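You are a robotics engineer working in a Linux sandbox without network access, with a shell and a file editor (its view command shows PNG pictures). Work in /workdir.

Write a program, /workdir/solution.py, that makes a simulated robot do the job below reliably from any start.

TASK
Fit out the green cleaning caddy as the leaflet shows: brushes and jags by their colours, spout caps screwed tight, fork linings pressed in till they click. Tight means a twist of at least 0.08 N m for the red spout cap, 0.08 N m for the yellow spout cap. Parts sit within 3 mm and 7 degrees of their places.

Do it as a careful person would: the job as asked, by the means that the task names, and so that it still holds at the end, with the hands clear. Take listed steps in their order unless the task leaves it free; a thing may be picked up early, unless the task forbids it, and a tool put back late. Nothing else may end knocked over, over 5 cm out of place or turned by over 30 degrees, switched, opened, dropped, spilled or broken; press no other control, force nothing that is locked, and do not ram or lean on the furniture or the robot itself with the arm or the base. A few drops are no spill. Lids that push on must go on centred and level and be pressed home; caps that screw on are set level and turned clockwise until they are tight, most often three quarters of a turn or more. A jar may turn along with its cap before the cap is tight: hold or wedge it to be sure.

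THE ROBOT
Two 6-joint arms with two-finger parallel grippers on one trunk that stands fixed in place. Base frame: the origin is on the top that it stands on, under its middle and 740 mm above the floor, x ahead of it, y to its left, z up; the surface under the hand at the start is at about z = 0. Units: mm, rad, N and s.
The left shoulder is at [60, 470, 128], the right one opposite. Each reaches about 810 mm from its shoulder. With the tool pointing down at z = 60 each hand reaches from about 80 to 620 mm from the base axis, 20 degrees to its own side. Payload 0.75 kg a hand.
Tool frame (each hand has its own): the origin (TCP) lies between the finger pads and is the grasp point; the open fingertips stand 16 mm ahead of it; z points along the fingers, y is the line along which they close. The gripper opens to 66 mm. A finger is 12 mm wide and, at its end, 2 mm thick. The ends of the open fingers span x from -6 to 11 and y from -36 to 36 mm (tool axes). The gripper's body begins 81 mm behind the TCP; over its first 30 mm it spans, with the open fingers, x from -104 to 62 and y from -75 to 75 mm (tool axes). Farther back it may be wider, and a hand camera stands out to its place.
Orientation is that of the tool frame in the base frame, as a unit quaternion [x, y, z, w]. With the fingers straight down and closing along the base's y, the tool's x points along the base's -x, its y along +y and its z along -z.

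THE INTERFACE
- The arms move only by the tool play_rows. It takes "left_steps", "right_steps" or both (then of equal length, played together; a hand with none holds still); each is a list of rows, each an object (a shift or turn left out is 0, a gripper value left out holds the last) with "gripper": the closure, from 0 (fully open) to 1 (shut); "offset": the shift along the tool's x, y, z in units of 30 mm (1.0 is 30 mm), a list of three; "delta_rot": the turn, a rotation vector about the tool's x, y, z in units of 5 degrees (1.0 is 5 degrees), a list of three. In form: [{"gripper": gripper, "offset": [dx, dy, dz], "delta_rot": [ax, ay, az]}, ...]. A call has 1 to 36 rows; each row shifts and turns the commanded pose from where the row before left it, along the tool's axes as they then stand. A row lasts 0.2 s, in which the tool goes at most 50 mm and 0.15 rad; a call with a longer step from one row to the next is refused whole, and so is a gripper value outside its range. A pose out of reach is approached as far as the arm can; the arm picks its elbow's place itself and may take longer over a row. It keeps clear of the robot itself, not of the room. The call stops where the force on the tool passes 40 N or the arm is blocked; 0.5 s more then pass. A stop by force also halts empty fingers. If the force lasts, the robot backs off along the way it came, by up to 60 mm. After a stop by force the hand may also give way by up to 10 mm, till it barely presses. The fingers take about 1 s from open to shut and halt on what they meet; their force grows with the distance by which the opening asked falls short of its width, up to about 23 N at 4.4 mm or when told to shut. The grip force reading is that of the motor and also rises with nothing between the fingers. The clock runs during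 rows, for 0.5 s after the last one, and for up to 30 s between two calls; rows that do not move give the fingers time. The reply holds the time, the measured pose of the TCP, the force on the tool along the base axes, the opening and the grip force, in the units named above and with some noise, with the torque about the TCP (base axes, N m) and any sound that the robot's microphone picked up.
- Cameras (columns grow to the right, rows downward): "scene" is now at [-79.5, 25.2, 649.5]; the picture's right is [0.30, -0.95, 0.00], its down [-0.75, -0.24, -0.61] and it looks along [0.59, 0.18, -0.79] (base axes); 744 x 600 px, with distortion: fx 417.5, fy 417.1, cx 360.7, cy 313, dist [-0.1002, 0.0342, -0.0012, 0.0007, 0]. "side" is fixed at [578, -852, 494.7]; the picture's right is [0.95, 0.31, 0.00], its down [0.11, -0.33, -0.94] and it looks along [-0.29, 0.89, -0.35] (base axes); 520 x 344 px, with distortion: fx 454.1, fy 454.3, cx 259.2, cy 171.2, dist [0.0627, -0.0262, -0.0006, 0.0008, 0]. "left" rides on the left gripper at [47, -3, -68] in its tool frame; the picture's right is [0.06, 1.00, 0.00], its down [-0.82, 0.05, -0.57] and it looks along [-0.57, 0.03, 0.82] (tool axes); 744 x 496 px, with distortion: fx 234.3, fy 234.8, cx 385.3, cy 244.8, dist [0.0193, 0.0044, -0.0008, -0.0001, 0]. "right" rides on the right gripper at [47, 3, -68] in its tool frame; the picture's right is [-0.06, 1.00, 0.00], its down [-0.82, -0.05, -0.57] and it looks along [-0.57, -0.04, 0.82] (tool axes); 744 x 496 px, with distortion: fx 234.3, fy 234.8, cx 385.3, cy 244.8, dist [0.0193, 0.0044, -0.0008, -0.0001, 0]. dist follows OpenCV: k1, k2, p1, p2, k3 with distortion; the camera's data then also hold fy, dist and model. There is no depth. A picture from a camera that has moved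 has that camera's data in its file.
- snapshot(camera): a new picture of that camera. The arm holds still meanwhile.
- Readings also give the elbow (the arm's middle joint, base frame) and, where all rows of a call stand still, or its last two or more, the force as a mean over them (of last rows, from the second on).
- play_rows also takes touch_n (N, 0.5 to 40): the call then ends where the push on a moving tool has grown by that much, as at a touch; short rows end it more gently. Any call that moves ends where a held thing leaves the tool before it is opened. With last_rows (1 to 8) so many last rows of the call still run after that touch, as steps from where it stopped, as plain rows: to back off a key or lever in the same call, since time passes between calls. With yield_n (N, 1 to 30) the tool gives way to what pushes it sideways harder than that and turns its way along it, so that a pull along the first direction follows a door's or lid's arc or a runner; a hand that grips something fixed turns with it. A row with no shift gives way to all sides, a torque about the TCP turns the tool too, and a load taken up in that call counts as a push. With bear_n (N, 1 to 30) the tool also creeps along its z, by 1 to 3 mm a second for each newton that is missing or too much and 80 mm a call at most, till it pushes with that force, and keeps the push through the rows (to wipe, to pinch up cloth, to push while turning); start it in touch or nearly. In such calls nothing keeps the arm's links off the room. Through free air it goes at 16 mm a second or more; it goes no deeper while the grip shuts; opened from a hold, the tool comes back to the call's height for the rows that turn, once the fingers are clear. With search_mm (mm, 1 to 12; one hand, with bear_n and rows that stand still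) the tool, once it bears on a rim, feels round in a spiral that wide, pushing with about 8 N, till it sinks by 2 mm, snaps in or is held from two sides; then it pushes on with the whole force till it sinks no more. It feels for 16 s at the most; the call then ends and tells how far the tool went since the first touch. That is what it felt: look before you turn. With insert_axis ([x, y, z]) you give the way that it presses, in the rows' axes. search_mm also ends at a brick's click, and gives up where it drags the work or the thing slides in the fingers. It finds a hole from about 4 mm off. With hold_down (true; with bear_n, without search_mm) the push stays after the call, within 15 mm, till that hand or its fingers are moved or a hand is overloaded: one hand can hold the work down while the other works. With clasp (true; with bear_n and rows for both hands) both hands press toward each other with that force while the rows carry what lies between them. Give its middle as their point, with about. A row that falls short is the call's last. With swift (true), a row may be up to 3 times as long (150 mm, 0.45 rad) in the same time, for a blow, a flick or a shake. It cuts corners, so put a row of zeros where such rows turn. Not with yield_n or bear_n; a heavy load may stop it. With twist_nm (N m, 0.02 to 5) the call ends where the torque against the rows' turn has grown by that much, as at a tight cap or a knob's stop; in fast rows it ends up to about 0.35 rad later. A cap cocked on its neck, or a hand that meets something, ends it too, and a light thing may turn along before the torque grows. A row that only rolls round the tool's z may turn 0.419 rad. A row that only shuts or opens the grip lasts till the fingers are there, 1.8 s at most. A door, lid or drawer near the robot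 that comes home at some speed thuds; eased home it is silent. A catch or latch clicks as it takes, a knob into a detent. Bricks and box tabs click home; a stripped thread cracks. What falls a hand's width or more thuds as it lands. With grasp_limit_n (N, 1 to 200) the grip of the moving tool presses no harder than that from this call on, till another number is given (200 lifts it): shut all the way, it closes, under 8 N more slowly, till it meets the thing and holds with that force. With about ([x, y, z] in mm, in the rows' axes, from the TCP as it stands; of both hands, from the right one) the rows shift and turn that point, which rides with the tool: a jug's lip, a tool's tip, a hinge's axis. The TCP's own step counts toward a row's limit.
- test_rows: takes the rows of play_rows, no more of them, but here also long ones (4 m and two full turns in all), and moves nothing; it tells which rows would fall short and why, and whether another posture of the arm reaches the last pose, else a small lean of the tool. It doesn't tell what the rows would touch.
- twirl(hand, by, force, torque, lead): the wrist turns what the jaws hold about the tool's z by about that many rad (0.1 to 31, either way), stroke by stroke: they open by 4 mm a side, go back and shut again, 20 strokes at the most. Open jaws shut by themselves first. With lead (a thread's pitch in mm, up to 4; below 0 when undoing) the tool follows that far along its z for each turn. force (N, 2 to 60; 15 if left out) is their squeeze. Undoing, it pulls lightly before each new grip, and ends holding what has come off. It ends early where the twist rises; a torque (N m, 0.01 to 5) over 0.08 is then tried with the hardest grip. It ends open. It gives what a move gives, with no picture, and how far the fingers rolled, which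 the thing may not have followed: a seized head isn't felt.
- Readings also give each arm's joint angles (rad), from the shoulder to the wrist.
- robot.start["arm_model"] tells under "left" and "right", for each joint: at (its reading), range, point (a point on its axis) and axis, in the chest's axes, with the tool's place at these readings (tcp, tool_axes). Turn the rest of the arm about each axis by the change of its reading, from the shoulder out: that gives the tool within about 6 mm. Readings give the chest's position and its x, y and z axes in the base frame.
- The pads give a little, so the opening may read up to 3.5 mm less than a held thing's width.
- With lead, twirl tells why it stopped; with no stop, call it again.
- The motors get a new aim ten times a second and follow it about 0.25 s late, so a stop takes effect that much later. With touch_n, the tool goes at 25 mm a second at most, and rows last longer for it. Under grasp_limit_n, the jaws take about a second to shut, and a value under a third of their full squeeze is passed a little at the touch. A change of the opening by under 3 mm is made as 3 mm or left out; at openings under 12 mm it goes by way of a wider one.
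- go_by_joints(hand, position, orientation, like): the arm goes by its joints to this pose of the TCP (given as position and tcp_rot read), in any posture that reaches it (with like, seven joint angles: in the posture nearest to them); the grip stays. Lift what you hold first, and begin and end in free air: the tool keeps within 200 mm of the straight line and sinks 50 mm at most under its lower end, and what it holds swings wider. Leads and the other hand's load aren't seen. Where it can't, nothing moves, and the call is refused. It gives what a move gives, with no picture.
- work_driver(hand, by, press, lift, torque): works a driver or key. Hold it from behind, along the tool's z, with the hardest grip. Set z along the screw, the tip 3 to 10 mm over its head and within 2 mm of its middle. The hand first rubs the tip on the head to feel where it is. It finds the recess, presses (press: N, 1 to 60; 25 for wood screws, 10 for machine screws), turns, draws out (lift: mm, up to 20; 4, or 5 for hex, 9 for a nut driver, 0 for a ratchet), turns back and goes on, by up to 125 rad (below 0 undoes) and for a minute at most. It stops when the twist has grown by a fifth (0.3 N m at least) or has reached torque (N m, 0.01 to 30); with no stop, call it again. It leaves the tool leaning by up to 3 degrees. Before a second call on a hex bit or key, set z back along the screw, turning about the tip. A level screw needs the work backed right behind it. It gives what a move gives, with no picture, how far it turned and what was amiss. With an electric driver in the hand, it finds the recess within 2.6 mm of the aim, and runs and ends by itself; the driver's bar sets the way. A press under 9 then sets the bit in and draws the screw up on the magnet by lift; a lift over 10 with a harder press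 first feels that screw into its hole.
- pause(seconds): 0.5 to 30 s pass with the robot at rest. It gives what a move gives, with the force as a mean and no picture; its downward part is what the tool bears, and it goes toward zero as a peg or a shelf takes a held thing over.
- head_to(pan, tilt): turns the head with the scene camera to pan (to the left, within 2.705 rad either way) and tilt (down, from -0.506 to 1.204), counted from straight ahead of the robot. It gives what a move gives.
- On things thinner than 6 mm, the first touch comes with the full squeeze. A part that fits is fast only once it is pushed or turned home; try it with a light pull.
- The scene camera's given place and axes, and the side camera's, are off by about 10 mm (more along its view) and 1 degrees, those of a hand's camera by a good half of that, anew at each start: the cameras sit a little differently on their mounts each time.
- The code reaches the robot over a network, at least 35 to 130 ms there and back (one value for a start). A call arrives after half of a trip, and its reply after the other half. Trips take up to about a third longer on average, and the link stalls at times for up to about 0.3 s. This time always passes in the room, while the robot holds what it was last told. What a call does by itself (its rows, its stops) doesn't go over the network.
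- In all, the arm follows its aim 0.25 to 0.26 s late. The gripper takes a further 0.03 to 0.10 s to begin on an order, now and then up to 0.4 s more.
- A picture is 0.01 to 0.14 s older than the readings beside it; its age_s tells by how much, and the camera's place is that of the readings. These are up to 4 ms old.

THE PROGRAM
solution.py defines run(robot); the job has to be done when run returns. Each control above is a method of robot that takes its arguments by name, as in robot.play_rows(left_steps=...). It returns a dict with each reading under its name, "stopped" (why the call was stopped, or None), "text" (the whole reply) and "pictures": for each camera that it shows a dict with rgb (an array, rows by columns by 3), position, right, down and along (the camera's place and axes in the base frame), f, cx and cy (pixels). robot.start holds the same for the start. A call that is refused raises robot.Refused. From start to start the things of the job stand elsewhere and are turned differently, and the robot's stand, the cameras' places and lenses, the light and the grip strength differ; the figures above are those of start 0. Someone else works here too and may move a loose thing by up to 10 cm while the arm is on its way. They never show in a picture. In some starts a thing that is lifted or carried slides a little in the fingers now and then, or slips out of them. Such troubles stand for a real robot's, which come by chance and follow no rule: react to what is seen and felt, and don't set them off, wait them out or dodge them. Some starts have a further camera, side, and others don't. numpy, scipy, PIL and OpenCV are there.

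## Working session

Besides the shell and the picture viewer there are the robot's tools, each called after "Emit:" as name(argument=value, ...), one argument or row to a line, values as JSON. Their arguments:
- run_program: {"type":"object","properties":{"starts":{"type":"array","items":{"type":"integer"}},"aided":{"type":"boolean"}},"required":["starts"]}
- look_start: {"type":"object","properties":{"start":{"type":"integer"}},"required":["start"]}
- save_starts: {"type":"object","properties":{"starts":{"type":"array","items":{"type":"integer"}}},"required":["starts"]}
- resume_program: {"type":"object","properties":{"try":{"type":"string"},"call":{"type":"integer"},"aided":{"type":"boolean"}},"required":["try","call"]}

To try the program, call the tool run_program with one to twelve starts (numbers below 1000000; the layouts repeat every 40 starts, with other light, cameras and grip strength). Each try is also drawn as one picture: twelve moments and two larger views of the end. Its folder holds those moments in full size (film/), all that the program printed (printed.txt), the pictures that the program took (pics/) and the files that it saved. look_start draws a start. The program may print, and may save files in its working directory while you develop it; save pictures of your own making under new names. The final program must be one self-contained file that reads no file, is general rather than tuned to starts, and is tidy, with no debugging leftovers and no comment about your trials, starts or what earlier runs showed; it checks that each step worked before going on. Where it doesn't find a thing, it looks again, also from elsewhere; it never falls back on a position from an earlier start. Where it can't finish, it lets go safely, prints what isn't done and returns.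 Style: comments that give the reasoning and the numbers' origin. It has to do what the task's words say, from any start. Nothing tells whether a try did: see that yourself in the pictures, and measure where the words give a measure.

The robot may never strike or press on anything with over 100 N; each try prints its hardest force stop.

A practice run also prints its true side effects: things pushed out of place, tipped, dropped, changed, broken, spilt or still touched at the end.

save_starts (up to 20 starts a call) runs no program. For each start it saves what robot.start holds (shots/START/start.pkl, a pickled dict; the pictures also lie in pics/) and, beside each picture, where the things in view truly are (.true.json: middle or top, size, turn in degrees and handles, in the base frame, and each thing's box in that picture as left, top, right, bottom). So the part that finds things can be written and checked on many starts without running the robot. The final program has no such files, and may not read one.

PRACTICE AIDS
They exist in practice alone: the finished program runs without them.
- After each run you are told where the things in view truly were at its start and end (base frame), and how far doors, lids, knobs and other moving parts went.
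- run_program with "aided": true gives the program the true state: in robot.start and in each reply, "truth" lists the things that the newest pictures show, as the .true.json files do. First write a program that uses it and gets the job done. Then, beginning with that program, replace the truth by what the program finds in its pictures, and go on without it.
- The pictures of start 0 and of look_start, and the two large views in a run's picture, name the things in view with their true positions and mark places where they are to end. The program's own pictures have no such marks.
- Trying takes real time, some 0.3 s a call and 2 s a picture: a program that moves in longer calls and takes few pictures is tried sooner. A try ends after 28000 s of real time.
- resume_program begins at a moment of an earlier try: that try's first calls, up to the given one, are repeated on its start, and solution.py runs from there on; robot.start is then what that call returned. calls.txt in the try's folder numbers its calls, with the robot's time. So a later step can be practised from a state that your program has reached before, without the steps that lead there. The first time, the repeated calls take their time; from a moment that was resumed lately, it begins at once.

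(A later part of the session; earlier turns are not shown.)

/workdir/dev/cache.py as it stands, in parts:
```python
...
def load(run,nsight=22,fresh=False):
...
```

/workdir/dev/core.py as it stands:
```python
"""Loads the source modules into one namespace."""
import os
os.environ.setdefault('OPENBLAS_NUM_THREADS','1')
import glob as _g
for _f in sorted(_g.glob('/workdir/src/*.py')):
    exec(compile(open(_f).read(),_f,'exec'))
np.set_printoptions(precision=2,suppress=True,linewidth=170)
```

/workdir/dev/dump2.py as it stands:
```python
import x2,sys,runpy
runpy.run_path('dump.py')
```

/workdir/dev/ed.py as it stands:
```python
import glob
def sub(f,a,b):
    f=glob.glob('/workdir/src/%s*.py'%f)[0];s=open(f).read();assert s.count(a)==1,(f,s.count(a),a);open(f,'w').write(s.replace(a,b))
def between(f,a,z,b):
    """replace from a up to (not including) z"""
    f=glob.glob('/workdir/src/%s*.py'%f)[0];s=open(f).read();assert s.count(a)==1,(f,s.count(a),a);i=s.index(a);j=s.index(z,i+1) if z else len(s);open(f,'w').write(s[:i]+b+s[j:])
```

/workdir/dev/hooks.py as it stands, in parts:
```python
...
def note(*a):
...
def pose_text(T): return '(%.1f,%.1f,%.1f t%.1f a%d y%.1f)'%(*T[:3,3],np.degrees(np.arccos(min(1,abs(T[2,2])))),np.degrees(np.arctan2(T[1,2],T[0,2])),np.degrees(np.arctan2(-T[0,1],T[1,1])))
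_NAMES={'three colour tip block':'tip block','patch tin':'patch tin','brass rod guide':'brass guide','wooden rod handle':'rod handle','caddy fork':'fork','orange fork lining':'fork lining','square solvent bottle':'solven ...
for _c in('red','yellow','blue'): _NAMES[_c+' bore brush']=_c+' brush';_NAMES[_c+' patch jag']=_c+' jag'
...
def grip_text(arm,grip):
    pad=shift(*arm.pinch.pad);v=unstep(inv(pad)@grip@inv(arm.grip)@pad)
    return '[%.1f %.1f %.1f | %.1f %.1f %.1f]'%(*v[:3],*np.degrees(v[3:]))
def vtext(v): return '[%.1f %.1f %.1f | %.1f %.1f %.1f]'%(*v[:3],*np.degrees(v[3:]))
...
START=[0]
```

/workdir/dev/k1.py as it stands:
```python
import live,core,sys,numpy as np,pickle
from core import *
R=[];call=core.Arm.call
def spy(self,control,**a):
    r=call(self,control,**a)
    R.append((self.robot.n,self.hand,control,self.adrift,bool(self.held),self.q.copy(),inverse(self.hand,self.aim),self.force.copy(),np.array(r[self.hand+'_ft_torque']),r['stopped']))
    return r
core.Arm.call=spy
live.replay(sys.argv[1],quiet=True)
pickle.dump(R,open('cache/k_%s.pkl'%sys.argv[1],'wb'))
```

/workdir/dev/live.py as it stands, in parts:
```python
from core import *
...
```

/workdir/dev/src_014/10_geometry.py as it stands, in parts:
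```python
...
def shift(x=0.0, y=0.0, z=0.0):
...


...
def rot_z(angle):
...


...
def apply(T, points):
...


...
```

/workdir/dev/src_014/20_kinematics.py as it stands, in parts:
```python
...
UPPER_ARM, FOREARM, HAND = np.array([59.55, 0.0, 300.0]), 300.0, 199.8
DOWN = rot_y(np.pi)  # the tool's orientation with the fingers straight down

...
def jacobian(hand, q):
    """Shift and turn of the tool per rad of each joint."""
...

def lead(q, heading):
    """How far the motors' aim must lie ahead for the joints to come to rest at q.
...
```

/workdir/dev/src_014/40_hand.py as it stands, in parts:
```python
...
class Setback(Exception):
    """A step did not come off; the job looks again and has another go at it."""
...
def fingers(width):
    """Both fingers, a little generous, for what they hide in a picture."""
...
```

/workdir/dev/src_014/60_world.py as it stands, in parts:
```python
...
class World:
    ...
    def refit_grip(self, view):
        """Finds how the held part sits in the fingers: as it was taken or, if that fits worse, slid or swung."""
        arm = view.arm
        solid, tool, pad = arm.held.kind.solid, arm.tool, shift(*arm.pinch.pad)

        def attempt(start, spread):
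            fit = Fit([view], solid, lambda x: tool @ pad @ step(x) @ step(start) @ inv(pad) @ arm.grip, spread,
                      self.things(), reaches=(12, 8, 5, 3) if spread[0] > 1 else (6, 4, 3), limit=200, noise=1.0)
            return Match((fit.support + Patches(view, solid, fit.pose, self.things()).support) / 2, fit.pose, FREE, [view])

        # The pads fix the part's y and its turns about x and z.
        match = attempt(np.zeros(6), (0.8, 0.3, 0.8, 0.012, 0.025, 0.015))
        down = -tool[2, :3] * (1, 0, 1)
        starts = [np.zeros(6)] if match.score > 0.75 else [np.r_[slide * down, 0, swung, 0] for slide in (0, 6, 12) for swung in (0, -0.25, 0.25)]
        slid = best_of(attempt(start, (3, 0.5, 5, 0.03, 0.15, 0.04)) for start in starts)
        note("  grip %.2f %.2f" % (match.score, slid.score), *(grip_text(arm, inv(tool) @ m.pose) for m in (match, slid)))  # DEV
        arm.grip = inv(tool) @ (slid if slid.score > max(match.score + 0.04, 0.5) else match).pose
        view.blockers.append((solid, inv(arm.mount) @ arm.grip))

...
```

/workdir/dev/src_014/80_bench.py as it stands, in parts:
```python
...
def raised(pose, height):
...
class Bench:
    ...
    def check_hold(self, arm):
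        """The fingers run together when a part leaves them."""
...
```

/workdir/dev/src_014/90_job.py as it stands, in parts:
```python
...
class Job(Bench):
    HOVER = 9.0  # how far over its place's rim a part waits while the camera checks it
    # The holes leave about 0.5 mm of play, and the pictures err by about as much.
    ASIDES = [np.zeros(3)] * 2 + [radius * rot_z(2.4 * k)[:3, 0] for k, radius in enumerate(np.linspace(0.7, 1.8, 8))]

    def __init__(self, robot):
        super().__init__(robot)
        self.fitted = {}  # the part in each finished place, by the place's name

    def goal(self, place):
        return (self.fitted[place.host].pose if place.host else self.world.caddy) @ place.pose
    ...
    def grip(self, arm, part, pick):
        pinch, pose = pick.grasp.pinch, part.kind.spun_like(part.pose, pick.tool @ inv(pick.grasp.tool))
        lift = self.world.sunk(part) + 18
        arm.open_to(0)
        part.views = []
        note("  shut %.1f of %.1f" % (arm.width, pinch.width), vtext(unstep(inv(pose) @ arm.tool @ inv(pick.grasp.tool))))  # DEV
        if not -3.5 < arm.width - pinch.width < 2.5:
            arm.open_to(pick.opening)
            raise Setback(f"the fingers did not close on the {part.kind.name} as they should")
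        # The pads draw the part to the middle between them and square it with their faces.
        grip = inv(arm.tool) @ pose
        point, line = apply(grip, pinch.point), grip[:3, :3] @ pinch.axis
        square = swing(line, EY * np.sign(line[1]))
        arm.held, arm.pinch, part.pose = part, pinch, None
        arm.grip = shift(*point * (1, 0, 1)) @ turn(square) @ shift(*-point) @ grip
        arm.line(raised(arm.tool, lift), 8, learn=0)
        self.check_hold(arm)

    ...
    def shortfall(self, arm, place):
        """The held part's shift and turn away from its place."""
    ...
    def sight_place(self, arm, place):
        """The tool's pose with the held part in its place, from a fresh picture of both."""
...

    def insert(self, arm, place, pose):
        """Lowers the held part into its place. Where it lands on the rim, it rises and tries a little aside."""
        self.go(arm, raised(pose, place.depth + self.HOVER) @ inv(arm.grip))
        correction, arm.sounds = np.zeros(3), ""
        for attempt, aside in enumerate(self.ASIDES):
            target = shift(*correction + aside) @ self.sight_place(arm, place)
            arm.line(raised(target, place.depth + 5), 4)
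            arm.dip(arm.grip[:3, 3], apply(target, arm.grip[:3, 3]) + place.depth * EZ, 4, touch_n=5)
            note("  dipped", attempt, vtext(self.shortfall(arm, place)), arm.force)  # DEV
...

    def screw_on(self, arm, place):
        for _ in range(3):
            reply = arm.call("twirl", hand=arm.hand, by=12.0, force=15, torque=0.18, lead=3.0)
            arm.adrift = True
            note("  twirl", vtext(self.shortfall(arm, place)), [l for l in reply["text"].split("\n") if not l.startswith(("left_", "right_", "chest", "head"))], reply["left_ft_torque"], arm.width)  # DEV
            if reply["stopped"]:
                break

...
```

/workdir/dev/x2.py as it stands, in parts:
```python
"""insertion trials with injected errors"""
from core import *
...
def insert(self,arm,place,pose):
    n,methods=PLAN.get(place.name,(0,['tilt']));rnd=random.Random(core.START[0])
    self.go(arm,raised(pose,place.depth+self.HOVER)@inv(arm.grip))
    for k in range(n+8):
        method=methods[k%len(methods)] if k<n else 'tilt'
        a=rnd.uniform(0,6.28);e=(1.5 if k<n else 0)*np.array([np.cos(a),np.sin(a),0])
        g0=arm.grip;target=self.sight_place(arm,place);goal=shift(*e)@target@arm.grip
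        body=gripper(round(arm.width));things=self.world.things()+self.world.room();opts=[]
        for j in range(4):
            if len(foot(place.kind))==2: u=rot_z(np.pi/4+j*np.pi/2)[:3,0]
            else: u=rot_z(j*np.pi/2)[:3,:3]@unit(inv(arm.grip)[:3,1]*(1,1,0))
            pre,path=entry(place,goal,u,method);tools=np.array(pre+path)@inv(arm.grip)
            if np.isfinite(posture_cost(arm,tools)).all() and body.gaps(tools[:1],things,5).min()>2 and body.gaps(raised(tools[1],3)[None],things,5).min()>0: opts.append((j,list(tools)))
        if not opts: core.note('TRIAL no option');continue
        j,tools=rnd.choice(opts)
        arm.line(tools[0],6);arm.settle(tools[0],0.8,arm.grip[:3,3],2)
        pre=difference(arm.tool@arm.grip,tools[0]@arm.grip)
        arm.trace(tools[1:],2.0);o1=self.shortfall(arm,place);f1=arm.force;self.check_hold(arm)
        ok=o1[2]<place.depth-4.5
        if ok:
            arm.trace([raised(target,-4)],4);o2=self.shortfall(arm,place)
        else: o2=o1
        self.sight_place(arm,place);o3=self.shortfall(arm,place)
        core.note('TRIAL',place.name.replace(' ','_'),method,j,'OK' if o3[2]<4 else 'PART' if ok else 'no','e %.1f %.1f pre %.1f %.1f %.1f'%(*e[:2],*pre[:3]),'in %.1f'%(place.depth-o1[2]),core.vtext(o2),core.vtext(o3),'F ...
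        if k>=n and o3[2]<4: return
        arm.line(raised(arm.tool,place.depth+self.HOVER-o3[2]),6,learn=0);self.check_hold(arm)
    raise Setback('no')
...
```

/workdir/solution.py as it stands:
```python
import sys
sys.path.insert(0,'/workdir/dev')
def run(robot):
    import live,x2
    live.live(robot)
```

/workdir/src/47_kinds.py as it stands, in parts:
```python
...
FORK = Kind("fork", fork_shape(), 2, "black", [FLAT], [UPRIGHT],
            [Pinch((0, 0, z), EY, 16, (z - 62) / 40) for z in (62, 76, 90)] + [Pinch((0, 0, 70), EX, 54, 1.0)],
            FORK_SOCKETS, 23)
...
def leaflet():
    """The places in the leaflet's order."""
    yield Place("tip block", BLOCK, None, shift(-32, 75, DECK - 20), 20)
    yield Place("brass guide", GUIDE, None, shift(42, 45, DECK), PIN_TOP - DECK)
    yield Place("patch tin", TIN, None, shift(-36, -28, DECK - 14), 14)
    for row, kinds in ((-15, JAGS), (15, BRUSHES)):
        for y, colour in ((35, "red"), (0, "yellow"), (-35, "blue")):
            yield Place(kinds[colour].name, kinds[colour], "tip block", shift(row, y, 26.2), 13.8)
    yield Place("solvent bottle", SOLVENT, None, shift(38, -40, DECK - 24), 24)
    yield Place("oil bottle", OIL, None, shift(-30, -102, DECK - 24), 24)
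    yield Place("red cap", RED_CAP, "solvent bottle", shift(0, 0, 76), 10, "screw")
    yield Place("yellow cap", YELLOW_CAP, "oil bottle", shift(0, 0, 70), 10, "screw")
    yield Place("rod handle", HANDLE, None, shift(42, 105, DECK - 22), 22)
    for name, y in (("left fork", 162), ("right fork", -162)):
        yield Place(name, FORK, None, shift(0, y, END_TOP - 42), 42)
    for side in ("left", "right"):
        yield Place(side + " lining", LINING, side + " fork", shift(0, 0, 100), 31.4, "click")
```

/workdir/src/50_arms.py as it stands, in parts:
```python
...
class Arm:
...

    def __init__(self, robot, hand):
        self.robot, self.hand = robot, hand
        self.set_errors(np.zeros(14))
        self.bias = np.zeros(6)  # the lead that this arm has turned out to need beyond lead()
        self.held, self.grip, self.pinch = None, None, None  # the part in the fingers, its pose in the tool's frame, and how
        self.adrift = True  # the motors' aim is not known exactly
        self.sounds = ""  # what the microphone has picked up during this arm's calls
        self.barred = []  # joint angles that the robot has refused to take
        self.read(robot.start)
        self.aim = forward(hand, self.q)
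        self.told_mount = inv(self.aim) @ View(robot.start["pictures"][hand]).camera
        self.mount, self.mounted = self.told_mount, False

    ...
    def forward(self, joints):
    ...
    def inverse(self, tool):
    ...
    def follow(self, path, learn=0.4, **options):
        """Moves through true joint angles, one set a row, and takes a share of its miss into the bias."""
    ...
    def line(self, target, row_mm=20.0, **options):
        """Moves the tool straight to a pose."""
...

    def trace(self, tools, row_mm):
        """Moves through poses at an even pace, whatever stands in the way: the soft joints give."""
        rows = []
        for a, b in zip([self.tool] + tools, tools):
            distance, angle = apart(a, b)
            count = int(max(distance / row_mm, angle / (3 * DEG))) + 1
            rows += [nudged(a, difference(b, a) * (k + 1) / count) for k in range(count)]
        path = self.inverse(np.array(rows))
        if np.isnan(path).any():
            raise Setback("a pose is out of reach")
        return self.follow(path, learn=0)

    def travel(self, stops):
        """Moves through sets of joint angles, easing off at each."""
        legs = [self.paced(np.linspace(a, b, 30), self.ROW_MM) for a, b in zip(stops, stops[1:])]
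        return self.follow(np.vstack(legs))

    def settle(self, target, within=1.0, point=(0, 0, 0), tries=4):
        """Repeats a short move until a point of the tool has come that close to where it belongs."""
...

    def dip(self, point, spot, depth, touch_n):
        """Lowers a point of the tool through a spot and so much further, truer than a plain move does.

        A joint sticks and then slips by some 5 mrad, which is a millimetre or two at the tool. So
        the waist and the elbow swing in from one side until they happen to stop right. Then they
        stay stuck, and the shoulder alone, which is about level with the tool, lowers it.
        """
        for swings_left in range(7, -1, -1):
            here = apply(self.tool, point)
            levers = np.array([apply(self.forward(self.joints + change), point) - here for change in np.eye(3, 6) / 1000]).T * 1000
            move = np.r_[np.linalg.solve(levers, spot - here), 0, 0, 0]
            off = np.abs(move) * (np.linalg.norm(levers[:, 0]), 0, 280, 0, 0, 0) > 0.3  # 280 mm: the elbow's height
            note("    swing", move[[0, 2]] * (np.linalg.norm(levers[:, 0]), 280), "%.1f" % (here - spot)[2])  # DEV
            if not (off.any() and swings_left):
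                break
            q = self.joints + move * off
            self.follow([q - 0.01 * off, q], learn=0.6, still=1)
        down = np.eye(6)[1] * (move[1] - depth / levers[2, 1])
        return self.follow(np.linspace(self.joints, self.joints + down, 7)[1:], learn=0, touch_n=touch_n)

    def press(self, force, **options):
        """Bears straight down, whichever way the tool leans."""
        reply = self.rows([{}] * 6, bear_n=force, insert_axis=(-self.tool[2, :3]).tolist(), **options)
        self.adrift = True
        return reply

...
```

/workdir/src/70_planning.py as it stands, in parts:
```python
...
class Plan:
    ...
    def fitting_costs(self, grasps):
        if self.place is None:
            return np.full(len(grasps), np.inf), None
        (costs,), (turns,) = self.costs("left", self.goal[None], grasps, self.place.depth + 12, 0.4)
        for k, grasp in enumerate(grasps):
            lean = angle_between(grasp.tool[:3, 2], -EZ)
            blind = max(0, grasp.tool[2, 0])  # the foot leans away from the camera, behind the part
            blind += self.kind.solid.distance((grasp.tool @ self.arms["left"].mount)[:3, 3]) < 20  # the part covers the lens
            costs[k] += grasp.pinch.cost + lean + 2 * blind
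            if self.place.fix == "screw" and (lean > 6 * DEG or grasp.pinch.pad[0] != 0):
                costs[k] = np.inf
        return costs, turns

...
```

View /workdir/pics/a.png

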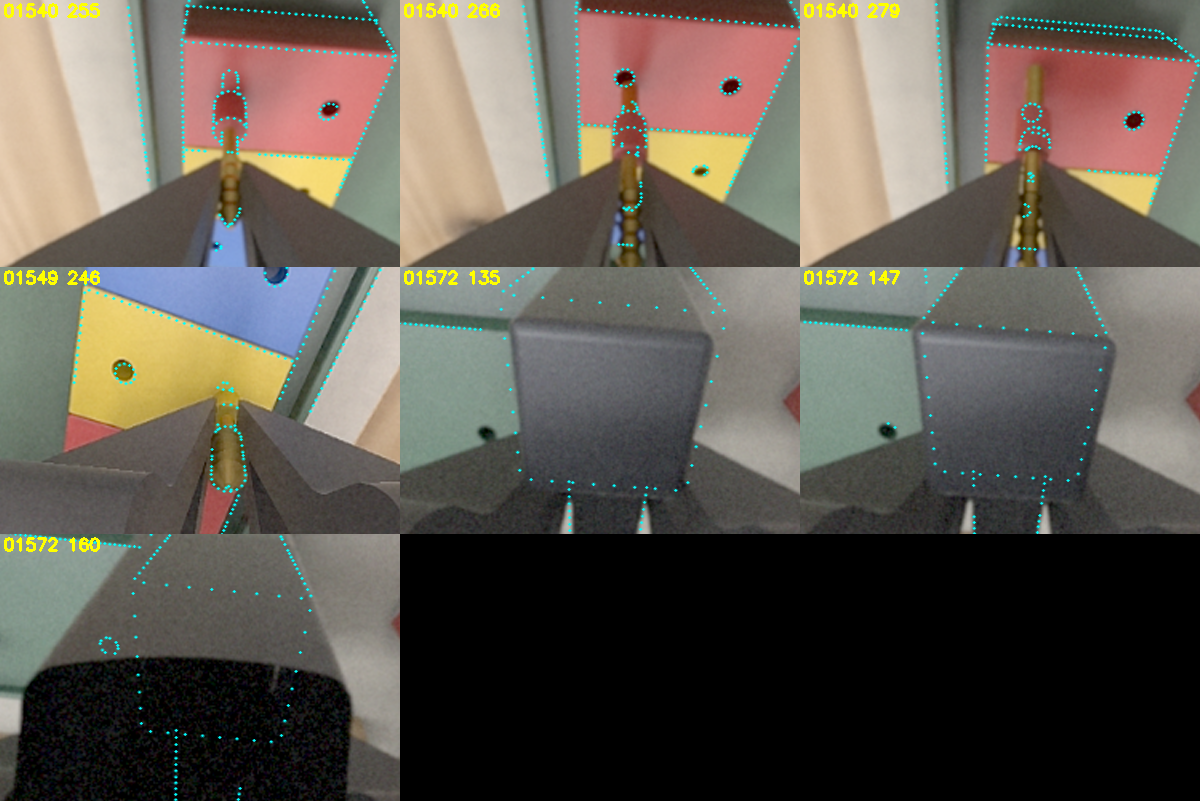

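```bash
cd /workdir/dev; sed -i '1s/.*/import live,x2,core,sys,numpy as np,pickle/' k1.py; (python3 k1.py 015_start44; python3 k1.py 015_start45;python3 k1.py 015_start49 )>/dev/null & (python3 k1.py 015_start72; python3 k1.py 015_start71;python3 k1.py 015_start53) >/dev/null; wait
cat > k2.py <<'E'
from core import *
import pickle
for run in ('015_start44','015_start45','015_start49','015_start72','015_start71','015_start53'):
    R=[r for r in pickle.load(open('cache/k_%s.pkl'%run,'rb')) if r[1]=='left' and not r[3] and r[0]>74 and r[2]=='play_rows']
    F=np.array([r[7] for r in R])
    T=-np.array([jacobian('left',r[5]).T@np.r_[r[7]/1000,r[8]] for r in R]);T0=-np.array([jacobian('left',r[5]).T@np.r_[r[7]/1000,0,0,0] for r in R]);E=np.array([r[6]-r[5]-lead(r[5],0) for r in R])
    big=np.linalg.norm(F,axis=1)>8
    print(run,big.sum(),' '.join('%d:%.0f(%.2f)'%(j,1/np.polyfit(T[big,j],E[big,j],1)[0],np.corrcoef(E[big,j],T[big,j])[0,1]) for j in range(6)),'|',' '.join('%.0f'%(1/((T[big,j]@E[big,j])/(T[big,j]@T[big,j]))) for j in range(6)))
E
python3 k2.py
```

```text
015_start44 38 0:18707(0.01) 1:450(0.34) 2:1131(0.16) 3:99(0.46) 4:173(0.60) 5:8(0.61) | 1397 304 499 111 127 10
015_start45 20 0:685(0.13) 1:461(0.31) 2:1869(0.05) 3:238(0.18) 4:869(0.22) 5:33(0.33) | 682 278 496 -3046 253 47
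015_start49 18 0:327(0.13) 1:327(0.69) 2:252(0.84) 3:168(0.31) 4:1793(0.11) 5:19(0.31) | 635 244 262 136 185 49
015_start72 15 0:94(0.89) 1:225(0.86) 2:251(0.96) 3:92(0.80) 4:119(0.83) 5:12(0.90) | 81 256 221 96 72 10
015_start71 38 0:294(0.35) 1:393(0.38) 2:353(0.33) 3:154(0.62) 4:799(0.16) 5:24(0.50) | 273 373 351 164 292 19
015_start53 23 0:122(0.64) 1:338(0.74) 2:337(0.63) 3:121(0.58) 4:697(0.11) 5:-58(-0.10) | 124 316 754 117 734 22
```

```bash
cd /workdir/dev; cat > /tmp/e.py <<'E'
import sys; sys.path.insert(0,'/workdir/dev')
from ed import *
between('50','''    def trace(self, tools, row_mm):''','''    def travel(self, stops):''','')
between('50','''    def dip(self, point''','''    def press(self''','''    def wipe(self, tools):
        """Moves through poses, one a row, whatever stands in the way: the soft joints give about 1 mm for each newton."""
        path = self.inverse(np.array(tools))
        if np.isnan(path).any():
            raise Setback("a pose is out of reach")
        self.follow(path, learn=0)

    def yielding(self, point):
        """How a point of the tool gives way for each mm that a push from below lifts it."""
        levers = np.array([apply(self.forward(self.joints + change), point) for change in np.eye(6) / 1000]) - apply(self.tool, point)
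        way = levers.T @ (levers[:, 2] / JOINT_STIFFNESS)
        return way / way[2]

''')
sub('20','''DOWN = rot_y''','''JOINT_STIFFNESS = np.array([90, 240, 240, 95, 100, 10])  # N m per rad, from the force readings while pressing
DOWN = rot_y''')
between('90','''    def insert(self, arm, place, pose):''','''    def screw_on(''','''    def feel_in(self, arm, place, target):
        """Lowers the held part with a light push. Wherever it is held up, it wipes round in a growing spiral.

        The holes have no chamfer and 0.4 to 0.6 mm of play, while pictures and joints err by a
        millimetre or two. A harder push would swing the part in the fingers. Tells if it got down.
        """
        foot = arm.grip[:3, 3]

        def offset():
            return apply(arm.tool, foot) - apply(target, foot)

        centre, level, radius, angle, rim = np.zeros(3), offset()[2], 0.0, 0.0, None
        while radius < (1.6 if offset()[2] < min(4, place.depth - 9) else 5.6):
            before, bearing = offset()[2], arm.force[2] > self.PUSH / 2
            level = max(level - np.clip(0.8 * (self.PUSH - arm.force[2]), -2, 3.5), before - 8)
            middle = centre + level * EZ + bearing * (level - before) * (arm.yielding(foot) - EZ)
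            turns = angle + np.arange(1, 5) * np.pi / 4 if radius else [angle] * 2
            arm.wipe([shift(*middle + radius * rot_z(each)[:3, 0]) @ target for each in turns])
            self.check_hold(arm)
            note("    feel r%.1f level %.1f" % (radius, level), offset(), arm.force)  # DEV
            angle = turns[-1]
            if before - offset()[2] > 1.3 and arm.force[2] < self.PUSH:
                centre, radius = offset() * (1, 1, 0) if radius else centre, 0.0
            else:
                rim, radius = offset()[2] if rim is None else rim, max(radius + 0.5, 1.0)
        return offset()[2] < min(4, place.depth - 3.5) or rim - offset()[2] > place.depth - 3

    def insert(self, arm, place, pose):
        self.go(arm, raised(pose, place.depth + self.HOVER) @ inv(arm.grip))
        arm.sounds = ""
        for _ in range(4):
            target = self.sight_place(arm, place)
            arm.line(raised(target, place.depth + 4), 4)
            arm.settle(raised(target, place.depth + 4), 0.8, arm.grip[:3, 3], 2)
            if self.feel_in(arm, place, target):
                return
            arm.line(raised(target, place.depth + self.HOVER), 5, learn=0)
            self.check_hold(arm)
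        raise Setback(f"the {place.name} does not go in")

''')
between('90','''    # The holes leave about 0.5 mm''','''
    def __init__''','''    PUSH = 4.0  # N; the force reading is good to about 1.5 N
''')
sub('47','shift(0, 0, 76), 10, "screw")','shift(0, 0, 78.8), 7.2, "screw")')
sub('47','shift(0, 0, 70), 10, "screw")','shift(0, 0, 72.8), 7.2, "screw")')
sub('47','''[Pinch((0, 0, z), EY, 16, (z - 62) / 40) for z in (62, 76, 90)]''','''[Pinch((0, 0, z), EY, 16, (z - 62) / 40) for z in (62, 76, 83, 90)]''')
sub('70','''[:3, 3]) < 20  # the part''','''[:3, 3]) < 30  # the part''')
# the grip's prior stays where it was when taken
sub('50','''self.held, self.grip, self.pinch = None, None, None  # the part in the fingers, its pose in the tool's frame, and how''',
'''self.held, self.pinch = None, None  # the part in the fingers, and how they have it
        self.grip = self.taken = None  # its pose in the tool's frame: as last seen, and as it was taken or last slid''')
sub('90','''        arm.grip = shift(*point''','''        arm.grip = arm.taken = shift(*point''')
sub('60','''@ inv(pad) @ arm.grip, spread,''','''@ inv(pad) @ arm.taken, spread,''')
sub('60','''        arm.grip = inv(tool) @ (slid if slid.score > max(match.score + 0.04, 0.5) else match).pose
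''','''        arm.grip = inv(tool) @ match.pose
        if slid.score > max(match.score + 0.08, 0.55):
            arm.grip = arm.taken = inv(tool) @ slid.pose
''')
E
python3 /tmp/e.py; sed -i 's/v=unstep(inv(pad)@grip@inv(arm.grip)@pad)/v=unstep(inv(pad)@grip@inv(arm.taken)@pad)/' hooks.py
cp -r ../src src_016
cat > x3.py <<'E'
"""insertion trials with injected errors"""
from core import *
import core,json,random
N={}
plain=Job.insert
def insert(self,arm,place,pose):
    rnd=random.Random(core.START[0])
    self.go(arm,raised(pose,place.depth+self.HOVER)@inv(arm.grip))
    for k in range(N.get(place.name,5)):
        a=rnd.uniform(0,6.28);e=2.0*np.array([np.cos(a),np.sin(a),rnd.uniform(-.5,.5)]);n0=self.robot.n
        target=shift(*e)@self.sight_place(arm,place)
        arm.line(raised(target,place.depth+4),4);arm.settle(raised(target,place.depth+4),0.8,arm.grip[:3,3],2)
        ok=self.feel_in(arm,place,target);o2=self.shortfall(arm,place)
        self.sight_place(arm,place);o3=self.shortfall(arm,place)
        core.note('TRIAL',place.name.replace(' ','_'),'OK' if ok else 'no',self.robot.n-n0,'e %.1f %.1f %.1f'%tuple(e),core.vtext(o2),core.vtext(o3),'F',np.round(arm.force))
        arm.line(raised(arm.tool,place.depth+self.HOVER-o2[2]),6,learn=0);self.check_hold(arm)
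    plain(self,arm,place,pose)
Job.insert=insert
N.update({'tip block':2,'left fork':4,'right fork':4,'solvent bottle':2,'oil bottle':2,'brass guide':10,'left lining':3,'right lining':3})
E
sed -i 's/x2/x3/' ../solution.py dump2.py
cat > only.json <<'E'
{"40":["tip block","red jag","yellow brush","blue jag"],"49":["tip block","yellow jag","blue brush","red brush"],"44":["guide","tin"],"53":["guide","tin"],
"60":["bottle","cap"],"71":["fork","lining"],"72":["fork","lining"]}
E
python3 -c "import live,x3"
```

```text
(no output)
```

Emit:
run_program(
  starts=[40,49,44,53,60,71,72],
)

```text
start 40: the program ran to its end; ended at 375 s after 328 calls; force stops 0; side effects: caddy jag blue is still touched; picture: runs/016_start40/film.png
truly, at the start (base frame, mm): caddy fork middle [445.0, 425.0, 85.0], turned -90.0 degrees; caddy fork middle [445.0, 495.0, 85.0], turned -90.0 degrees; three colour tip block middle [227.0, 493.0, 32.0], turned -166.0 degrees; red bore brush middle [455.0, 162.0, 56.0], turned -90.0 degrees; yellow bore brush middle [455.0, 330.0, 56.0], turned -90.0 degrees; blue bore brush middle [455.0, 106.0, 56.0], turned -90.0 degrees; red patch jag middle [455.0, 50.0, 47.0], turned -90.0 degrees; yellow patch jag middle [455.0, 218.0, 47.0], turned -90.0 degrees; blue patch jag middle [455.0, 274.0, 47.0], turned -90.0 degrees; square solvent bottle middle [231.0, -71.0, 55.0], turned -107.0 degrees; square oil bottle middle [475.0, -184.0, 52.0], turned -140.0 degrees; patch tin middle [171.0, 110.0, 21.0], turned 17.0 degrees; wooden rod handle middle [410.0, -205.0, 71.0], turned -90.0 degrees; brass rod guide middle [533.0, -136.0, 15.0], turned -124.0 degrees; orange fork lining middle [455.0, 580.0, 34.0], turned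 -90.0 degrees; orange fork lining middle [370.0, 580.0, 34.0], turned -90.0 degrees
truly, at the end (base frame, mm): caddy fork middle [445.0, 425.0, 85.0], turned -90.0 degrees; caddy fork middle [445.0, 495.0, 85.0], turned -90.0 degrees; three colour tip block middle [278.0, 264.0, 42.0], turned -90.0 degrees; red bore brush middle [455.0, 162.0, 56.0], turned -90.0 degrees; yellow bore brush middle [455.0, 330.0, 56.0], turned -90.0 degrees; blue bore brush middle [455.0, 106.0, 56.0], turned -90.0 degrees; red patch jag middle [265.0, 298.0, 66.0], turned -163.0 degrees; yellow patch jag middle [455.0, 218.0, 47.0], turned -90.0 degrees; blue patch jag middle [455.0, 274.0, 77.0], turned -89.0 degrees; square solvent bottle middle [231.0, -71.0, 55.0], turned -107.0 degrees; square oil bottle middle [475.0, -184.0, 52.0], turned -140.0 degrees; patch tin middle [171.0, 110.0, 21.0], turned 16.0 degrees; wooden rod handle middle [410.0, -205.0, 71.0], turned -90.0 degrees; brass rod guide middle [533.0, -136.0, 15.0], turned -124.0 degrees; orange fork lining middle [455.0, 580.0, 34.0], turned -90.0 degrees; orange fork lining middle [370.0, 580.0, 34.0], turned -90.0 degrees
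CRASH Setback('there is nowhere to put the blue jag')

start 49: the program ran to its end; ended at 646 s after 563 calls; force stops 0; side effects: caddy jag yellow is still touched; picture: runs/016_start49/film.png
truly, at the start (base frame, mm): caddy fork middle [445.0, 425.0, 85.0], turned -90.0 degrees; caddy fork middle [445.0, 495.0, 85.0], turned -90.0 degrees; three colour tip block middle [314.0, 512.0, 32.0], turned -17.0 degrees; red bore brush middle [455.0, 162.0, 56.0], turned -90.0 degrees; yellow bore brush middle [455.0, 330.0, 56.0], turned -90.0 degrees; blue bore brush middle [455.0, 106.0, 56.0], turned -90.0 degrees; red patch jag middle [455.0, 50.0, 47.0], turned -90.0 degrees; yellow patch jag middle [455.0, 218.0, 47.0], turned -90.0 degrees; blue patch jag middle [455.0, 274.0, 47.0], turned -90.0 degrees; square solvent bottle middle [443.0, -14.0, 55.0], turned 71.0 degrees; square oil bottle middle [403.0, -150.0, 52.0], turned 162.0 degrees; patch tin middle [172.0, 67.0, 21.0], turned 54.0 degrees; wooden rod handle middle [410.0, -205.0, 71.0], turned -90.0 degrees; brass rod guide middle [232.0, -42.0, 27.0], turned 38.0 degrees; orange fork lining middle [455.0, 580.0, 34.0], turned -90.0 degrees; orange fork lining middle [370.0, 580.0, 34.0], turned -90.0 degrees
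truly, at the end (base frame, mm): caddy fork middle [446.0, 419.0, 85.0], turned -90.0 degrees; caddy fork middle [445.0, 495.0, 85.0], turned -90.0 degrees; three colour tip block middle [280.0, 265.0, 42.0], turned -90.0 degrees; red bore brush middle [455.0, 162.0, 56.0], turned -90.0 degrees; yellow bore brush middle [455.0, 330.0, 56.0], turned -90.0 degrees; blue bore brush middle [455.0, 106.0, 56.0], turned -90.0 degrees; red patch jag middle [455.0, 50.0, 47.0], turned -90.0 degrees; yellow patch jag middle [126.0, 224.0, 22.0], turned 88.0 degrees; blue patch jag middle [455.0, 274.0, 47.0], turned -90.0 degrees; square solvent bottle middle [443.0, -14.0, 55.0], turned 71.0 degrees; square oil bottle middle [403.0, -150.0, 52.0], turned 162.0 degrees; patch tin middle [172.0, 67.0, 21.0], turned 55.0 degrees; wooden rod handle middle [410.0, -205.0, 71.0], turned -90.0 degrees; brass rod guide middle [232.0, -42.0, 27.0], turned 38.0 degrees; orange fork lining middle [456.0, 580.0, 34.0], turned -90.0 degrees; orange fork lining middle [371.0, 580.0, 34.0], turned -90.0 degrees
CRASH Setback('there is nowhere to put the yellow jag')

start 44: the program ran to its end; ended at 492 s after 463 calls; force stops 0; side effects: none; picture: runs/016_start44/film.png
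truly, at the start (base frame, mm): caddy fork middle [445.0, 425.0, 85.0], turned -90.0 degrees; caddy fork middle [445.0, 495.0, 85.0], turned -90.0 degrees; three colour tip block middle [327.0, 444.0, 32.0], turned -113.0 degrees; red bore brush middle [455.0, 162.0, 56.0], turned -90.0 degrees; yellow bore brush middle [455.0, 330.0, 56.0], turned -90.0 degrees; blue bore brush middle [455.0, 106.0, 56.0], turned -90.0 degrees; red patch jag middle [455.0, 50.0, 47.0], turned -90.0 degrees; yellow patch jag middle [455.0, 218.0, 47.0], turned -90.0 degrees; blue patch jag middle [455.0, 274.0, 47.0], turned -90.0 degrees; square solvent bottle middle [468.0, -175.0, 55.0], turned -76.0 degrees; square oil bottle middle [527.0, -52.0, 40.0], turned -173.0 degrees; patch tin middle [208.0, -161.0, 27.0], turned 114.0 degrees; wooden rod handle middle [410.0, -205.0, 71.0], turned -90.0 degrees; brass rod guide middle [393.0, -55.0, 27.0], turned 171.0 degrees; orange fork lining middle [475.0, 573.0, 25.0], turned 100.0 degrees; orange fork lining middle [364.0, 559.0, 25.0], turned 86.0 degrees
truly, at the end (base frame, mm): caddy fork middle [445.0, 425.0, 85.0], turned -90.0 degrees; caddy fork middle [445.0, 495.0, 85.0], turned -90.0 degrees; three colour tip block middle [327.0, 444.0, 32.0], turned -113.0 degrees; red bore brush middle [455.0, 162.0, 56.0], turned -90.0 degrees; yellow bore brush middle [455.0, 330.0, 56.0], turned -90.0 degrees; blue bore brush middle [455.0, 106.0, 56.0], turned -90.0 degrees; red patch jag middle [455.0, 50.0, 47.0], turned -90.0 degrees; yellow patch jag middle [455.0, 218.0, 47.0], turned -90.0 degrees; blue patch jag middle [455.0, 274.0, 47.0], turned -90.0 degrees; square solvent bottle middle [468.0, -175.0, 55.0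], turned -76.0 degrees; square oil bottle middle [527.0, -52.0, 40.0], turned -173.0 degrees; patch tin middle [275.0, 161.0, 43.0], turned 123.0 degrees; wooden rod handle middle [410.0, -205.0, 71.0], turned -90.0 degrees; brass rod guide middle [353.0, 234.0, 57.0], turned -136.0 degrees; orange fork lining middle [475.0, 573.0, 25.0], turned 100.0 degrees; orange fork lining middle [364.0, 559.0, 25.0], turned 85.0 degrees
Not done: []

start 53: the program ran to its end; ended at 518 s after 484 calls; force stops 0; side effects: none; picture: runs/016_start53/film.png
truly, at the start (base frame, mm): caddy fork middle [445.0, 375.0, 85.0], turned -90.0 degrees; caddy fork middle [445.0, 445.0, 85.0], turned -90.0 degrees; three colour tip block middle [334.0, 430.0, 32.0], turned -110.0 degrees; red bore brush middle [455.0, 112.0, 56.0], turned -90.0 degrees; yellow bore brush middle [455.0, 280.0, 56.0], turned -90.0 degrees; blue bore brush middle [455.0, 56.0, 56.0], turned -90.0 degrees; red patch jag middle [455.0, 0.0, 47.0], turned -90.0 degrees; yellow patch jag middle [455.0, 168.0, 47.0], turned -90.0 degrees; blue patch jag middle [455.0, 224.0, 47.0], turned -90.0 degrees; square solvent bottle middle [583.0, -215.0, 22.0], turned 151.0 degrees; square oil bottle middle [201.0, -127.0, 52.0], turned 146.0 degrees; patch tin middle [168.0, 175.0, 15.0], turned -145.0 degrees; wooden rod handle middle [410.0, -255.0, 71.0], turned -90.0 degrees; brass rod guide middle [466.0, -262.0, 27.0], turned -99.0 degrees; orange fork lining middle [489.0, 542.0, 25.0], turned -29.0 degrees; orange fork lining middle [429.0, 515.0, 25.0], turned -18.0 degrees
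truly, at the end (base frame, mm): caddy fork middle [445.0, 375.0, 85.0], turned -90.0 degrees; caddy fork middle [445.0, 445.0, 85.0], turned -90.0 degrees; three colour tip block middle [334.0, 430.0, 32.0], turned -110.0 degrees; red bore brush middle [455.0, 112.0, 56.0], turned -90.0 degrees; yellow bore brush middle [455.0, 280.0, 56.0], turned -90.0 degrees; blue bore brush middle [455.0, 56.0, 56.0], turned -90.0 degrees; red patch jag middle [455.0, 0.0, 47.0], turned -90.0 degrees; yellow patch jag middle [455.0, 168.0, 47.0], turned -90.0 degrees; blue patch jag middle [455.0, 224.0, 47.0], turned -90.0 degrees; square solvent bottle middle [583.0, -215.0, 22.0], turned 151.0 degrees; square oil bottle middle [201.0, -127.0, 52.0], turned 146.0 degrees; patch tin middle [275.0, 111.0, 43.0], turned -131.0 degrees; wooden rod handle middle [410.0, -255.0, 71.0], turned -90.0 degrees; brass rod guide middle [353.0, 184.0, 57.0], turned 23.0 degrees; orange fork lining middle [489.0, 542.0, 25.0], turned -30.0 degrees; orange fork lining middle [429.0, 515.0, 25.0], turned -18.0 degrees
Not done: []

start 60: the program ran to its end; ended at 1011 s after 894 calls; force stops 0; side effects: none; picture: runs/016_start60/film.png
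truly, at the start (base frame, mm): caddy fork middle [445.0, 525.0, 85.0], turned -90.0 degrees; caddy fork middle [445.0, 595.0, 85.0], turned -90.0 degrees; three colour tip block middle [209.0, 595.0, 32.0], turned -173.0 degrees; red bore brush middle [455.0, 262.0, 56.0], turned -90.0 degrees; yellow bore brush middle [455.0, 430.0, 56.0], turned -90.0 degrees; blue bore brush middle [455.0, 206.0, 56.0], turned -90.0 degrees; red patch jag middle [455.0, 150.0, 47.0], turned -90.0 degrees; yellow patch jag middle [455.0, 318.0, 47.0], turned -90.0 degrees; blue patch jag middle [455.0, 374.0, 47.0], turned -90.0 degrees; square solvent bottle middle [409.0, 36.0, 55.0], turned -5.0 degrees; square oil bottle middle [480.0, -64.0, 52.0], turned 89.0 degrees; patch tin middle [166.0, 143.0, 15.0], turned 2.0 degrees; wooden rod handle middle [410.0, -105.0, 71.0], turned -90.0 degrees; brass rod guide middle [498.0, 56.0, 27.0], turned 179.0 degrees; orange fork lining middle [433.0, 660.0, 25.0], turned 152.0 degrees; orange fork lining middle [370.0, 680.0, 34.0], turned -90.0 degrees
truly, at the end (base frame, mm): caddy fork middle [445.0, 525.0, 85.0], turned -90.0 degrees; caddy fork middle [445.0, 595.0, 85.0], turned -90.0 degrees; three colour tip block middle [209.0, 595.0, 32.0], turned -173.0 degrees; red bore brush middle [455.0, 262.0, 56.0], turned -90.0 degrees; yellow bore brush middle [455.0, 430.0, 56.0], turned -90.0 degrees; blue bore brush middle [455.0, 206.0, 56.0], turned -90.0 degrees; red patch jag middle [455.0, 150.0, 47.0], turned -90.0 degrees; yellow patch jag middle [455.0, 318.0, 47.0], turned -90.0 degrees; blue patch jag middle [455.0, 374.0, 47.0], turned -90.0 degrees; square solvent bottle middle [348.0, 250.0, 61.0], turned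 88.0 degrees; square oil bottle middle [280.0, 188.0, 58.0], turned -90.0 degrees; patch tin middle [166.0, 143.0, 15.0], turned 2.0 degrees; wooden rod handle middle [410.0, -105.0, 71.0], turned -90.0 degrees; brass rod guide middle [498.0, 56.0, 27.0], turned 179.0 degrees; orange fork lining middle [433.0, 660.0, 25.0], turned 152.0 degrees; orange fork lining middle [370.0, 680.0, 34.0], turned -90.0 degrees
Not done: ['yellow cap']

start 71: the program ran to its end; ended at 722 s after 684 calls; force stops 0; side effects: none; picture: runs/016_start71/film.png
truly, at the start (base frame, mm): caddy fork middle [445.0, 425.0, 85.0], turned -90.0 degrees; caddy fork middle [445.0, 495.0, 85.0], turned -90.0 degrees; three colour tip block middle [297.0, 476.0, 32.0], turned -84.0 degrees; red bore brush middle [455.0, 162.0, 56.0], turned -90.0 degrees; yellow bore brush middle [455.0, 330.0, 56.0], turned -90.0 degrees; blue bore brush middle [455.0, 106.0, 56.0], turned -90.0 degrees; red patch jag middle [455.0, 50.0, 47.0], turned -90.0 degrees; yellow patch jag middle [455.0, 218.0, 47.0], turned -90.0 degrees; blue patch jag middle [455.0, 274.0, 47.0], turned -90.0 degrees; square solvent bottle middle [307.0, -50.0, 55.0], turned -73.0 degrees; square oil bottle middle [237.0, -130.0, 52.0], turned 61.0 degrees; patch tin middle [167.0, -6.0, 15.0], turned 156.0 degrees; wooden rod handle middle [410.0, -205.0, 71.0], turned -90.0 degrees; brass rod guide middle [453.0, -82.0, 27.0], turned -85.0 degrees; orange fork lining middle [475.0, 541.0, 25.0], turned -119.0 degrees; orange fork lining middle [370.0, 580.0, 34.0], turned -90.0 degrees
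truly, at the end (base frame, mm): caddy fork middle [310.0, 352.0, 90.0], turned -90.0 degrees; caddy fork middle [311.0, 28.0, 90.0], turned -90.0 degrees; three colour tip block middle [297.0, 476.0, 32.0], turned -84.0 degrees; red bore brush middle [455.0, 162.0, 56.0], turned -90.0 degrees; yellow bore brush middle [455.0, 330.0, 56.0], turned -90.0 degrees; blue bore brush middle [455.0, 106.0, 56.0], turned -90.0 degrees; red patch jag middle [455.0, 50.0, 47.0], turned -90.0 degrees; yellow patch jag middle [455.0, 218.0, 47.0], turned -90.0 degrees; blue patch jag middle [455.0, 274.0, 47.0], turned -90.0 degrees; square solvent bottle middle [307.0, -50.0, 55.0], turned -73.0 degrees; square oil bottle middle [237.0, -130.0, 52.0], turned 61.0 degrees; patch tin middle [167.0, -6.0, 15.0], turned 156.0 degrees; wooden rod handle middle [410.0, -205.0, 71.0], turned -90.0 degrees; brass rod guide middle [453.0, -82.0, 27.0], turned -85.0 degrees; orange fork lining middle [311.0, 28.0, 142.0], turned -91.0 degrees; orange fork lining middle [310.0, 352.0, 142.0], turned 90.0 degrees
Not done: []

start 72: the program ran to its end; ended at 688 s after 649 calls; force stops 0; side effects: none; picture: runs/016_start72/film.png
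truly, at the start (base frame, mm): caddy fork middle [445.0, 425.0, 85.0], turned -90.0 degrees; caddy fork middle [445.0, 495.0, 85.0], turned -90.0 degrees; three colour tip block middle [335.0, 494.0, 32.0], turned 65.0 degrees; red bore brush middle [455.0, 162.0, 56.0], turned -90.0 degrees; yellow bore brush middle [455.0, 330.0, 56.0], turned -90.0 degrees; blue bore brush middle [455.0, 106.0, 56.0], turned -90.0 degrees; red patch jag middle [455.0, 50.0, 47.0], turned -90.0 degrees; yellow patch jag middle [455.0, 218.0, 47.0], turned -90.0 degrees; blue patch jag middle [455.0, 274.0, 47.0], turned -90.0 degrees; square solvent bottle middle [232.0, -161.0, 55.0], turned -138.0 degrees; square oil bottle middle [467.0, -203.0, 52.0], turned 93.0 degrees; patch tin middle [543.0, -157.0, 15.0], turned 165.0 degrees; wooden rod handle middle [410.0, -205.0, 71.0], turned -90.0 degrees; brass rod guide middle [518.0, -50.0, 15.0], turned 92.0 degrees; orange fork lining middle [455.0, 580.0, 34.0], turned -90.0 degrees; orange fork lining middle [370.0, 580.0, 34.0], turned -90.0 degrees
truly, at the end (base frame, mm): caddy fork middle [310.0, 352.0, 90.0], turned -90.0 degrees; caddy fork middle [310.0, 28.0, 90.0], turned -90.0 degrees; three colour tip block middle [335.0, 494.0, 32.0], turned 65.0 degrees; red bore brush middle [455.0, 162.0, 56.0], turned -90.0 degrees; yellow bore brush middle [455.0, 330.0, 56.0], turned -90.0 degrees; blue bore brush middle [455.0, 106.0, 56.0], turned -90.0 degrees; red patch jag middle [455.0, 50.0, 47.0], turned -90.0 degrees; yellow patch jag middle [455.0, 218.0, 47.0], turned -90.0 degrees; blue patch jag middle [455.0, 274.0, 47.0], turned -90.0 degrees; square solvent bottle middle [232.0, -161.0, 55.0], turned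 -138.0 degrees; square oil bottle middle [467.0, -203.0, 52.0], turned 93.0 degrees; patch tin middle [543.0, -157.0, 15.0], turned 165.0 degrees; wooden rod handle middle [410.0, -205.0, 71.0], turned -90.0 degrees; brass rod guide middle [518.0, -50.0, 15.0], turned 92.0 degrees; orange fork lining middle [310.0, 28.0, 142.0], turned 90.0 degrees; orange fork lining middle [310.0, 352.0, 142.0], turned -90.0 degrees
Not done: []
```

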